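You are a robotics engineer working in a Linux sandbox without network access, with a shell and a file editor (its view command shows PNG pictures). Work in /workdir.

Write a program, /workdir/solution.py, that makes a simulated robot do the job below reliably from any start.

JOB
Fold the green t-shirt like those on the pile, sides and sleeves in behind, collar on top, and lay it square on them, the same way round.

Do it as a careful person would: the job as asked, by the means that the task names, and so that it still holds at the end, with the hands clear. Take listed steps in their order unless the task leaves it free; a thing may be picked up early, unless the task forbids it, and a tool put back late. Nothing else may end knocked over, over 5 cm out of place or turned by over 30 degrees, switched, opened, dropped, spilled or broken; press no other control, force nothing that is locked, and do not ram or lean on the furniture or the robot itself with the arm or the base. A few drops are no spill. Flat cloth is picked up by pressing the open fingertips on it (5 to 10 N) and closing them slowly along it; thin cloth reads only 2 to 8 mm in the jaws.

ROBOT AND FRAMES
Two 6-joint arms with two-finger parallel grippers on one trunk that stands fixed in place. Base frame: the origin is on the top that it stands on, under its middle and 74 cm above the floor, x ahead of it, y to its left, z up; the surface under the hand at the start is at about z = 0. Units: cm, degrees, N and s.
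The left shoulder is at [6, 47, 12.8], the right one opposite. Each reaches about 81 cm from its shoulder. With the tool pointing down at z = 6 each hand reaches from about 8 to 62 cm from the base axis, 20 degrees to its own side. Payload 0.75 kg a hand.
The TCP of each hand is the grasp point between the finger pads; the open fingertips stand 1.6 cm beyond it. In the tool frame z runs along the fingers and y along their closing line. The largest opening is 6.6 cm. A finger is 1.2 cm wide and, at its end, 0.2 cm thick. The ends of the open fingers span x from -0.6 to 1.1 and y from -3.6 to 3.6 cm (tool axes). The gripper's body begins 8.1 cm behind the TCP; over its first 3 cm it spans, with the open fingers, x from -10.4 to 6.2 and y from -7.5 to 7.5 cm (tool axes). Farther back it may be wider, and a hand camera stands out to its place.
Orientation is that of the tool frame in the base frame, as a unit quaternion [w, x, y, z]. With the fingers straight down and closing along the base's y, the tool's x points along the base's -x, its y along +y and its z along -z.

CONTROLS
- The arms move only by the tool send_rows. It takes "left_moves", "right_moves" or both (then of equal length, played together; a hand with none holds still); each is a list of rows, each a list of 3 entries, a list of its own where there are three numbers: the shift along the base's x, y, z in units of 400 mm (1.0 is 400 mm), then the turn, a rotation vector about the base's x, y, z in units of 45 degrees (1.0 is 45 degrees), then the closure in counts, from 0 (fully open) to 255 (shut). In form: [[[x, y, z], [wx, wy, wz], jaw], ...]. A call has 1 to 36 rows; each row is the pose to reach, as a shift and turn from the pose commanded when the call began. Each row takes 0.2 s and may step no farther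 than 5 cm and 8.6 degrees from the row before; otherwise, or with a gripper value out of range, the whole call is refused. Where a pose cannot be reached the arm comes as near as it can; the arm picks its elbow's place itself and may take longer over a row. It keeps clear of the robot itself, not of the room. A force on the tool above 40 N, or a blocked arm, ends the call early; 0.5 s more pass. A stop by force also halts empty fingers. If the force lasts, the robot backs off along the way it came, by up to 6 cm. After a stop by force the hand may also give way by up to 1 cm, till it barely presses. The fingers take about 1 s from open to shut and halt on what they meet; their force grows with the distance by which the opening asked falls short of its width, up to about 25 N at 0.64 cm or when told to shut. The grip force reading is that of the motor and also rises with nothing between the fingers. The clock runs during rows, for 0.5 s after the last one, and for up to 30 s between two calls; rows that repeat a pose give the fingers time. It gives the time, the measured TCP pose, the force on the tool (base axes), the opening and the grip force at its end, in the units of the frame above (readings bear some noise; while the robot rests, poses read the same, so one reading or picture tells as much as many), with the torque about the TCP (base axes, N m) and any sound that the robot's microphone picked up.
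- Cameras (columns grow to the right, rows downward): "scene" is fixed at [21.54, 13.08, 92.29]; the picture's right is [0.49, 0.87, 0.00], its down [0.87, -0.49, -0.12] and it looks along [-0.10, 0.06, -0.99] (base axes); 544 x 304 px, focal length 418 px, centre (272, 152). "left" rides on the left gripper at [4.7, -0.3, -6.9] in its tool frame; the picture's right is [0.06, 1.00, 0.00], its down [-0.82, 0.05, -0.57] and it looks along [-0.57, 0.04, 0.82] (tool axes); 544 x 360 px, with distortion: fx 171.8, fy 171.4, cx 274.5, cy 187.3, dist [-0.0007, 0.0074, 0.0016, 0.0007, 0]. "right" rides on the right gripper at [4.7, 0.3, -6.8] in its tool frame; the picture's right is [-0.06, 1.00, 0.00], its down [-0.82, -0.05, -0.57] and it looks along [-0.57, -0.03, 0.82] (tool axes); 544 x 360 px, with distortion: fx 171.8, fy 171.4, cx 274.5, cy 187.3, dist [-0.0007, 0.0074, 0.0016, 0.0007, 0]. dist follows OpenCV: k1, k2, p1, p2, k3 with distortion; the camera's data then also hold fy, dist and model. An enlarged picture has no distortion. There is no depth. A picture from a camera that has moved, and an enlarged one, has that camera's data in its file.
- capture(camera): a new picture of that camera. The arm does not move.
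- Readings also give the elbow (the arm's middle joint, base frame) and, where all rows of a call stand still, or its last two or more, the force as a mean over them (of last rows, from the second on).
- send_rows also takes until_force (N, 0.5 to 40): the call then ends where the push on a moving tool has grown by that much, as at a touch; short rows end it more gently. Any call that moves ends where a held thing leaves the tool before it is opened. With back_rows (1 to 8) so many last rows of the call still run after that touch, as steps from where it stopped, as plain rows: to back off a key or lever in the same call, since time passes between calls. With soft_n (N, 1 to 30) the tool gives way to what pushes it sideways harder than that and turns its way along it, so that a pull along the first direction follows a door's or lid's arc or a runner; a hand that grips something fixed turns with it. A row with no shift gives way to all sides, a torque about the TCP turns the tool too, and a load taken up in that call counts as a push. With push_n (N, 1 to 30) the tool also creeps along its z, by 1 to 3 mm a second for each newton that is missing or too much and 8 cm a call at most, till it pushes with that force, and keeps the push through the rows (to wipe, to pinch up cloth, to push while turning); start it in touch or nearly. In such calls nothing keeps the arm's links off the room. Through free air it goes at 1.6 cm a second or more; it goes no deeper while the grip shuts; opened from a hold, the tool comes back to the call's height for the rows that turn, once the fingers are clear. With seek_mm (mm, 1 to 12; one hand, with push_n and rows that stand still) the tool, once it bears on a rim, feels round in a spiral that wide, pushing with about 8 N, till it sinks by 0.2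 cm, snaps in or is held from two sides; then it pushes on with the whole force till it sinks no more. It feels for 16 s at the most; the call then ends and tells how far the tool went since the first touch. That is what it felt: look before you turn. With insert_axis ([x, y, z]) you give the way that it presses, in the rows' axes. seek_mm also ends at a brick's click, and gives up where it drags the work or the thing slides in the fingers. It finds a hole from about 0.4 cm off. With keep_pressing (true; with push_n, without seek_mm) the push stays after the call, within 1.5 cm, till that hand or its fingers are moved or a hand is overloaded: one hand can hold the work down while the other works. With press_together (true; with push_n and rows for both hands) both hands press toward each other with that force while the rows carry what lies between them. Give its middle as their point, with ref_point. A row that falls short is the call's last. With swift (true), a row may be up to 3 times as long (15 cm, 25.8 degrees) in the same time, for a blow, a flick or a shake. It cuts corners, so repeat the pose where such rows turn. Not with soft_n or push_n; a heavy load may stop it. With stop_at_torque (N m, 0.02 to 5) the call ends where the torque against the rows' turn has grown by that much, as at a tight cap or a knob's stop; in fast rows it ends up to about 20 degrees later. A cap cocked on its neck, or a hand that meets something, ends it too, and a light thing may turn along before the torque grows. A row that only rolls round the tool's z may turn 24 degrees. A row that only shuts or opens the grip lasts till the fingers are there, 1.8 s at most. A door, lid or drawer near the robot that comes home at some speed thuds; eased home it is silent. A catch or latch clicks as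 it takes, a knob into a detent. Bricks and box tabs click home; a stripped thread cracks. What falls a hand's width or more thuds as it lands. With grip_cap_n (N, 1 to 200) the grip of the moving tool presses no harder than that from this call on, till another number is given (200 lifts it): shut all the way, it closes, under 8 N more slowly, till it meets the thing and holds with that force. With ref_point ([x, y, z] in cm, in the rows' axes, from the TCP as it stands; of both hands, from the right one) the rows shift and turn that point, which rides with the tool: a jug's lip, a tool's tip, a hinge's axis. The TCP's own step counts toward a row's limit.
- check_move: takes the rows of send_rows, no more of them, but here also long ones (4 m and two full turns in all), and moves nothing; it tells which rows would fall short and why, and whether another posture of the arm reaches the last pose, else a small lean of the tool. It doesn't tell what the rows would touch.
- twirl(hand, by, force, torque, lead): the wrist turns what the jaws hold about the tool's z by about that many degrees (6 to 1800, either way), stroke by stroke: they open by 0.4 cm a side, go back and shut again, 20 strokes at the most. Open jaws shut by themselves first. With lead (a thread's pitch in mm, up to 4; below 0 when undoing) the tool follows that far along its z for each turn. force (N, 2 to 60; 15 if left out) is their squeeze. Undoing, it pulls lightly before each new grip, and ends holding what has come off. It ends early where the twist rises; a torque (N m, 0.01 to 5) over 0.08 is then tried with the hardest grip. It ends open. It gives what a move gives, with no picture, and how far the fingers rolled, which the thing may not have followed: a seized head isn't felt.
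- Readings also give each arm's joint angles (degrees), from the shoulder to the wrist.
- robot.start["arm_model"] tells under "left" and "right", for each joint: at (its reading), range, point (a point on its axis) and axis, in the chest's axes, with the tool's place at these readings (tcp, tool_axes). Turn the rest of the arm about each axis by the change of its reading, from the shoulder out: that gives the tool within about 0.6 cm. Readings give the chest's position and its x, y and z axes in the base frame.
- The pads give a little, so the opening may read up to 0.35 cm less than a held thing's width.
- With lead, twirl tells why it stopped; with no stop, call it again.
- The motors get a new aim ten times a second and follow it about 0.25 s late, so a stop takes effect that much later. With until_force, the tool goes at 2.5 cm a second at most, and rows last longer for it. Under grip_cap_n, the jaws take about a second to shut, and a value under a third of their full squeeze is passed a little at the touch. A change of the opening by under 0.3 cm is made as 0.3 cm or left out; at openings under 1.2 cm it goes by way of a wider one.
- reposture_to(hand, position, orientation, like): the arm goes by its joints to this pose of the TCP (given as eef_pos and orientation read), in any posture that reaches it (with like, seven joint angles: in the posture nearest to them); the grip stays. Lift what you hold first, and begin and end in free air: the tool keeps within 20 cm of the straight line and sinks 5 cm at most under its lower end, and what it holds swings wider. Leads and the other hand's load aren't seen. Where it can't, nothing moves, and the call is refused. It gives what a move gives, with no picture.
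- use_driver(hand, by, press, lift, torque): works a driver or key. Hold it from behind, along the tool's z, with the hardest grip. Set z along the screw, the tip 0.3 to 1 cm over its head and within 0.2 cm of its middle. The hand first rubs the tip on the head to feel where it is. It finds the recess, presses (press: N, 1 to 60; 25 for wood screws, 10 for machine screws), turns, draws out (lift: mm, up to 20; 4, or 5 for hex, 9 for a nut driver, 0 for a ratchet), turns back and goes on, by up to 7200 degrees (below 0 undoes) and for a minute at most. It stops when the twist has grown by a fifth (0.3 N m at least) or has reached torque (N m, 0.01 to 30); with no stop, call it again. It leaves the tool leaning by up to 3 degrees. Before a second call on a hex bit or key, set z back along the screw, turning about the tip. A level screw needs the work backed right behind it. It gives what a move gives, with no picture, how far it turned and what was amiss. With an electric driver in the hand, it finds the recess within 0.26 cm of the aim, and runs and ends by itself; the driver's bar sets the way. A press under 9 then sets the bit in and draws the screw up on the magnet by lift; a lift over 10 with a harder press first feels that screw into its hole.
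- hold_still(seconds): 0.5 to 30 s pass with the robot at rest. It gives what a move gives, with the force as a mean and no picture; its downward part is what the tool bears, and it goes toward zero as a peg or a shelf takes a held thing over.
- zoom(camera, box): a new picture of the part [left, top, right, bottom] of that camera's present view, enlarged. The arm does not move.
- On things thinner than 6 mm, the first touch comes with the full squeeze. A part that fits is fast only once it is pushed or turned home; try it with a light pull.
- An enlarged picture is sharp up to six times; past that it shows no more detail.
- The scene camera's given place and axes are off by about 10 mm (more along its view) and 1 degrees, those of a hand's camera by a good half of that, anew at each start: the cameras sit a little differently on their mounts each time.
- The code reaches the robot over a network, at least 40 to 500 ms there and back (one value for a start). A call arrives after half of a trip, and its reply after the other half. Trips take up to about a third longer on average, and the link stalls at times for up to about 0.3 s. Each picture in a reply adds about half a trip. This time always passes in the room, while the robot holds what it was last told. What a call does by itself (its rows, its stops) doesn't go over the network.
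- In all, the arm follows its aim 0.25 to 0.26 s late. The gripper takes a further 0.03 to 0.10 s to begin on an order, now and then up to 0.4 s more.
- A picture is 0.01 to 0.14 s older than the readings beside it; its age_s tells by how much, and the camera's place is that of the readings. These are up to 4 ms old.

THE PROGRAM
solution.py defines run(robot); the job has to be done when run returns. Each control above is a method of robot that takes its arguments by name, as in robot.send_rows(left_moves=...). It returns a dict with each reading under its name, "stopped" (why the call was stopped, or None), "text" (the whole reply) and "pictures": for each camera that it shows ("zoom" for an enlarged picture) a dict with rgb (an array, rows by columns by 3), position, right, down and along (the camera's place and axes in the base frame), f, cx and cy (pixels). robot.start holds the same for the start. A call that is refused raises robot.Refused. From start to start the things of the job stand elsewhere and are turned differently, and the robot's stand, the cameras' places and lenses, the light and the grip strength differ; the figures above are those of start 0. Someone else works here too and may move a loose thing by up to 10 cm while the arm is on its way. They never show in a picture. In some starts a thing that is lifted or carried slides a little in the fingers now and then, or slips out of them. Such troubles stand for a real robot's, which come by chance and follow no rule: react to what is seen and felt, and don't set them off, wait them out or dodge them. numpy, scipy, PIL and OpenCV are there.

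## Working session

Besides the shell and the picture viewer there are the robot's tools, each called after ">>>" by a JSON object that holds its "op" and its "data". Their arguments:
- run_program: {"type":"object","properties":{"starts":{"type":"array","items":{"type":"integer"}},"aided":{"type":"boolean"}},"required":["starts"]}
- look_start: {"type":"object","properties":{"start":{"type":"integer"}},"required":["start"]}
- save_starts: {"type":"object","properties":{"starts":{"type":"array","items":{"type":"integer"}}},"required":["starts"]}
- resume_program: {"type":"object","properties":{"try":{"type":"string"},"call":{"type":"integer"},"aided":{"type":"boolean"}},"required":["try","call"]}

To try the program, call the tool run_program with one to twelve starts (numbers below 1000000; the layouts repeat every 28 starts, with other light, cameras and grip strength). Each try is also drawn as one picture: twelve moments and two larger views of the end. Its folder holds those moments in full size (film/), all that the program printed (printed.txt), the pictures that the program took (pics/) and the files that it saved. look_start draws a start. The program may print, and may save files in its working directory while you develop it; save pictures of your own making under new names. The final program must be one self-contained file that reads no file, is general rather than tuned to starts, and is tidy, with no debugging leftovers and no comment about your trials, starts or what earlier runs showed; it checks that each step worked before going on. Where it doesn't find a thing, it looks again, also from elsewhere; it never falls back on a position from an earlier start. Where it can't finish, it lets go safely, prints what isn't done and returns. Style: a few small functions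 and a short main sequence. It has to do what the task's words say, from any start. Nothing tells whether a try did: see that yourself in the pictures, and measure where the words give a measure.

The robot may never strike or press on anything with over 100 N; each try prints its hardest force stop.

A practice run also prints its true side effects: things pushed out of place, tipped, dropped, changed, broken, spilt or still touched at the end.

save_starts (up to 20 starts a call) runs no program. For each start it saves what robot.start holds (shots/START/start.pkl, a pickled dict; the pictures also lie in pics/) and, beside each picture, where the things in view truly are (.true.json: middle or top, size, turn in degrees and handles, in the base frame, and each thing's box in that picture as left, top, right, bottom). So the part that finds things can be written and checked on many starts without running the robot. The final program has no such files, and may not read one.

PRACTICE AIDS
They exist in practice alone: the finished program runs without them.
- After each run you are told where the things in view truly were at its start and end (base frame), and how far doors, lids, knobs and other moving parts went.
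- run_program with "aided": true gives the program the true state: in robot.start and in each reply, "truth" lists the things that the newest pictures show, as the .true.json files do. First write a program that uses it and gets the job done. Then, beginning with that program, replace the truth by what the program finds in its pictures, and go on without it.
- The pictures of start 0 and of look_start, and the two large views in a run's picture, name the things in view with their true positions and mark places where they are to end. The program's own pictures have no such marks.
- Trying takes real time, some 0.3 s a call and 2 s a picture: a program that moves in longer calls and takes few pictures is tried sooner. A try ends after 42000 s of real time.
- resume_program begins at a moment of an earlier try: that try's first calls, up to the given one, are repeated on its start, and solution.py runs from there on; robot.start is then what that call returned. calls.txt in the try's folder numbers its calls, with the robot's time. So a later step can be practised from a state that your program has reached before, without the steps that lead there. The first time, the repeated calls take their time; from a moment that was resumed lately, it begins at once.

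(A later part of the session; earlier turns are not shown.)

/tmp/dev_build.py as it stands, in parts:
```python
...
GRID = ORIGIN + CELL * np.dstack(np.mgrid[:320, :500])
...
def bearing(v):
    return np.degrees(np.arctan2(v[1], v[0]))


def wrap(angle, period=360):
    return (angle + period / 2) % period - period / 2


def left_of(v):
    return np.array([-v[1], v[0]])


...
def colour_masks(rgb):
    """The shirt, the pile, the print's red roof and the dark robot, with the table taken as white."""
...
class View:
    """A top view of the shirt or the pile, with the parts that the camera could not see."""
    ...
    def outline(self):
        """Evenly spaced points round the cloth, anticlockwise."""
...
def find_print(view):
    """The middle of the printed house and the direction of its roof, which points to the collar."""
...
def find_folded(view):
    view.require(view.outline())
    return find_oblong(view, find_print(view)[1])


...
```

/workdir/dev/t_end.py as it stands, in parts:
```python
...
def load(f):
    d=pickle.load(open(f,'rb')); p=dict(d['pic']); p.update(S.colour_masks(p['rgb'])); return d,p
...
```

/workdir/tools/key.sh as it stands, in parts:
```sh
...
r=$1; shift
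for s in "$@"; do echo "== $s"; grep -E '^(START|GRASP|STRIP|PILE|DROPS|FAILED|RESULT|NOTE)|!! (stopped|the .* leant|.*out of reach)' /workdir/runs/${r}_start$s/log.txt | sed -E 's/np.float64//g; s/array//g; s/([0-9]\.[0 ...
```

```bash
cd /workdir; cat > dev/t_width.py <<'EOF'
import sys,pickle,glob,cv2,numpy as np,importlib.util
spec=importlib.util.spec_from_file_location('s','/tmp/dev_build.py'); S=importlib.util.module_from_spec(spec); spec.loader.exec_module(S)
for r in sys.argv[1:]:
    fs=[f for f in sorted(glob.glob(r+'/*survey_scene.pkl')) if any(k in f for k in('layonpile','fold','strip')) ]
    if not fs: continue
    d=pickle.load(open(fs[0],'rb')); p=dict(d['pic']); p.update(S.colour_masks(p['rgb']))
    v=S.View(p,'shirt',1)
    try: o=S.find_folded(v)
    except S.Failed as e: print(r,e); continue
    house,up=S.find_print(v); c=S.GRID[v.patch]-o.middle; a,b=c@o.up,c@S.left_of(o.up)
    e=[(b[abs(a-s)<.5].max()+.12,b[abs(a-s)<.5].min()-.12) for s in (o.length/2-5,o.length/2-12,0,-o.length/2+8,-o.length/2+2.5)]
    out=v.outline()-o.middle; oa,ob=out@o.up,out@S.left_of(o.up); hb=(house-o.middle)@S.left_of(o.up)
    pts=[ob[m][np.argmax(oa[m]-0.3*abs(abs(ob[m]-hb)-5.7))] for m in ((ob>hb+2)&(ob<hb+9),(ob<hb-2)&(ob>hb-9))]
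    print(r[5:].ljust(12),'len',round(o.length,1),'widths',[round(x-y,1) for x,y in e],'neck pts',np.round(pts,1),'neck off',round(np.mean(pts)-np.mean(e[0]),1),'A,B side',round(e[0][0]-np.mean(pts),1),round(np.mean(pts)-e[0][1],1),'house',round(hb,1),round((house-o.middle)@o.up-o.length/2,1),'turn',round(S.wrap(S.bearing(up)-S.bearing(o.up))),'out',round(o.sticks_out,1))
EOF
python3 dev/t_width.py runs/015_start* runs/016_start* runs/017_start* | sed 's/np.float64//g; s/[()]//g'; grep -h START runs/015_start*/log.txt runs/016_start*/log.txt | cut -c1-150
```

```text
015_start1   len 46.6 widths [18.1, 18.8, 19.4, 19.5, 20.1] neck pts [ 6.5 -4.5] neck off 1.3 A,B side 7.7 10.4 house 0.8 -16.6 turn 2 out 1.3
015_start10  len 46.9 widths [21.0, 21.5, 21.3, 20.0, 18.7] neck pts [ 5.3 -5.7] neck off 0.1 A,B side 10.4 10.6 house 0.5 -16.6 turn -2 out 0.6
015_start14  len 46.9 widths [20.0, 20.6, 21.3, 19.7, 19.1] neck pts [ 6.5 -4.7] neck off 1.0 A,B side 8.9 11.0 house 0.8 -17.0 turn 0 out 0.5
015_start22  len 47.3 widths [17.9, 18.8, 19.5, 19.9, 19.7] neck pts [ 5.7 -5.7] neck off 0.5 A,B side 8.5 9.4 house 0.2 -17.4 turn -1 out 1.8
015_start23  len 47.8 widths [19.8, 20.0, 20.1, 19.9, 19.8] neck pts [ 3.5 -7.5] neck off -1.9 A,B side 11.8 8.1 house -1.8 -17.3 turn -4 out 0.5
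015_start25  len 47.9 widths [19.9, 20.2, 20.3, 20.1, 20.3] neck pts [ 7.3 -3.9] neck off 2.1 A,B side 7.8 12.0 house 1.0 -16.7 turn 3 out 0.8
015_start27  len 47.8 widths [18.9, 19.5, 20.0, 19.7, 20.9] neck pts [ 6.6 -4.6] neck off 1.3 A,B side 8.2 10.7 house 1.0 -17.4 turn 1 out 2.1
015_start3   len 47.2 widths [19.8, 20.4, 19.9, 19.0, 19.0] neck pts [ 6.  -5.4] neck off 0.6 A,B side 9.2 10.5 house 0.3 -17.0 turn 0 out 0.6
015_start4   len 47.3 widths [18.5, 18.8, 19.2, 20.0, 20.2] neck pts [ 6.3 -4.9] neck off 1.2 A,B side 8.1 10.5 house 0.9 -16.4 turn 0 out 2.0
015_start5   len 49.2 widths [20.1, 20.2, 20.8, 21.3, 21.4] neck pts [ 6.6 -7. ] neck off -0.2 A,B side 10.3 9.8 house -1.5 -17.9 turn 6 out 0.6
015_start7   len 46.9 widths [20.2, 20.2, 20.4, 19.0, 16.7] neck pts [ 6.1 -4.6] neck off 1.0 A,B side 9.1 11.0 house 0.4 -17.0 turn -2 out 0.5
015_start9   len 47.3 widths [19.5, 19.6, 20.0, 19.3, 19.1] neck pts [ 6.5 -4.6] neck off 1.3 A,B side 8.4 11.0 house 0.2 -16.8 turn 2 out 0.9
016_start1   len 46.4 widths [20.3, 20.3, 20.0, 19.1, 19.8] neck pts [ 5.7 -5.4] neck off 0.5 A,B side 9.6 10.7 house -0.1 -16.8 turn 2 out 1.3
016_start10  len 46.7 widths [19.6, 19.8, 19.8, 18.8, 17.8] neck pts [ 5.  -5.7] neck off -0.1 A,B side 9.9 9.7 house -0.1 -16.6 turn 1 out 0.6
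016_start12  len 46.3 widths [20.6, 20.5, 20.4, 19.9, 21.0] neck pts [ 5.2 -5.3] neck off 0.2 A,B side 10.1 10.6 house -0.6 -16.8 turn 1 out 1.6
016_start13  len 48.6 widths [21.6, 21.6, 21.3, 20.3, 19.5] neck pts [ 5.8 -5.4] neck off 0.4 A,B side 10.4 11.2 house -0.0 -17.4 turn 2 out 0.6
016_start2   len 46.7 widths [21.3, 21.1, 19.9, 18.6, 18.5] neck pts [ 5. -6.] neck off -0.1 A,B side 10.7 10.5 house -0.7 -17.1 turn 0 out 1.1
016_start21  len 46.8 widths [21.6, 21.1, 19.6, 18.8, 18.0] neck pts [ 4.4 -6.9] neck off -0.8 A,B side 11.6 10.0 house -1.3 -16.8 turn 1 out 1.5
016_start22  len 46.7 widths [20.8, 21.8, 21.5, 17.7, 15.5] neck pts [ 2.1 -7. ] neck off -2.0 A,B side 12.4 8.4 house -1.0 -17.6 turn -7 out 1.4
016_start3   len 46.9 widths [21.7, 20.6, 20.0, 18.4, 17.9] neck pts [ 4.7 -6.5] neck off -0.4 A,B side 11.2 10.4 house -1.1 -16.9 turn 0 out 1.4
016_start6   len 47.2 widths [21.6, 21.0, 20.0, 19.5, 19.1] neck pts [ 4.5 -6.6] neck off -0.6 A,B side 11.4 10.2 house -1.0 -17.0 turn 0 out 1.1
016_start8   len 47.4 widths [22.3, 22.3, 22.1, 21.3, 20.8] neck pts [ 4.8 -6.7] neck off -0.6 A,B side 11.8 10.5 house -0.8 -17.3 turn 1 out 0.6
016_start9   len 47.6 widths [20.9, 20.7, 20.9, 20.3, 20.1] neck pts [ 5.9 -5.3] neck off 0.7 A,B side 9.7 11.1 house 0.3 -16.8 turn -1 out 1.0
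017_start1   len 46.2 widths [20.5, 20.1, 19.1, 17.4, 17.1] neck pts [ 5.1 -5.9] neck off 0.2 A,B side 10.1 10.4 house -0.6 -16.4 turn -1 out 1.3
017_start12  len 46.9 widths [20.3, 20.6, 19.6, 18.0, 19.1] neck pts [ 5.4 -5.5] neck off 0.0 A,B side 10.1 10.2 house -0.4 -17.0 turn -3 out 1.0
017_start13  len 48.2 widths [22.0, 21.8, 21.0, 19.1, 20.5] neck pts [ 5.  -6.1] neck off -0.0 A,B side 11.1 11.0 house -0.4 -17.5 turn 0 out 1.2
runs/017_start14 the shirt is partly hidden
017_start2   len 46.7 widths [21.6, 21.2, 20.3, 19.5, 19.2] neck pts [ 5.8 -5.7] neck off 0.4 A,B side 10.4 11.2 house 0.0 -17.1 turn 1 out 1.0
017_start22  len 46.6 widths [21.5, 21.3, 20.1, 19.5, 19.5] neck pts [ 6.8 -4.4] neck off 1.4 A,B side 9.4 12.1 house 1.4 -17.1 turn 2 out 1.1
017_start3   len 47.1 widths [20.2, 20.6, 19.7, 17.4, 17.2] neck pts [ 5.3 -5.3] neck off 0.0 A,B side 10.1 10.1 house -0.5 -17.2 turn 0 out 0.6
017_start5   len 48.1 widths [21.7, 21.4, 20.8, 20.7, 20.2] neck pts [ 6.4 -4.7] neck off 1.2 A,B side 9.7 12.0 house 0.0 -17.2 turn 1 out 0.7
017_start6   len 46.6 widths [21.1, 20.5, 19.8, 18.9, 18.1] neck pts [ 5.1 -5.9] neck off 0.2 A,B side 10.3 10.8 house -0.5 -17.1 turn 2 out 1.3
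017_start9   len 47.8 widths [22.8, 22.1, 21.4, 20.6, 20.2] neck pts [ 6.  -5.3] neck off 1.0 A,B side 10.4 12.4 house 0.3 -17.1 turn 1 out 1.6
START 1 {'INSET': 3}
START 10 {'INSET': 3, 'PEEL': 14, 'FIRST_LINE': 1}
START 14 {'INSET': 4, 'BRUSH': 3}
START 22 {'INSET': 4, 'FORCE': 12}
START 23 {'INSET': 2.5, 'CROSS_OPENING': 3.4}
START 25 {'INSET': 2.5, 'PEEL': 14}
START 27 {'INSET': 2.5, 'FORCE': 12, 'TAUT': 5}
START 3 {'INSET': 5, 'FIRST_LINE': 1}
START 4 {'INSET': 3, 'BRUSH': 3, 'TAUT': 5}
START 5 {'INSET': 3, 'FORCE': 12, 'PEEL': 14}
START 7 {'INSET': 3, 'FIRST_LINE': 1, 'TAUT': 1}
START 9 {'INSET': 4, 'FIRST_LINE': 1, 'PEEL': 14, 'CROSS_OPENING': 5.5}
START 0 {'METHOD': 'shoulders', 'FOOT': 3}
START 1 {'FOOT': 5, 'GAP': 1.5, 'OPENING': 5.5}
START 10 {'METHOD': 'shoulders', 'FOOT': 2, 'GAP': -0.7, 'TILT': 0, 'TILT2': 12, 'STEP': 0.5}
START 12 {'METHOD': 'middle', 'MID_HEIGHT': 18, 'STRIP_BEARING': 8, 'OPENING2': 6.5}
START 13 {'FOOT': -1.5, 'GAP': -0.7, 'TILT': 0, 'OPENING': 5.5}
START 2 {'METHOD': 'middle', 'MID_HEIGHT': 16, 'STRIP_BEARING': 8}
START 21 {'FOOT': 3, 'TILT': 9, 'HEM_FLAP': 9.5, 'DIAGONAL': 46.3, 'WIDTH': {'left': 24.0, 'right': 17.5}}
START 22 {'METHOD': 'shoulders', 'FOOT': 4, 'TILT': 0, 'STEP': 2.5, 'GAP2': -0.6, 'TILT2': 5}
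START 3 {'FOOT': 3, 'HEM_FLAP': 9.5, 'DIAGONAL': 46.3, 'WIDTH': {'left': 24.0, 'right': 17.5}}
START 6 {'FOOT': -1.5, 'HEM_FLAP': 9.5, 'DIAGONAL': 46.3, 'WIDTH': {'left': 24.0, 'right': 17.5}}
START 8 {'METHOD': 'shoulders', 'FOOT': 6, 'GAP': 0.5, 'OPENING': 4.4, 'OPENING2': 6.5, 'TILT2': 6}
START 9 {'FOOT': 2, 'GAP': 0.5, 'OPENING': 4.4, 'TILT': 2}
```

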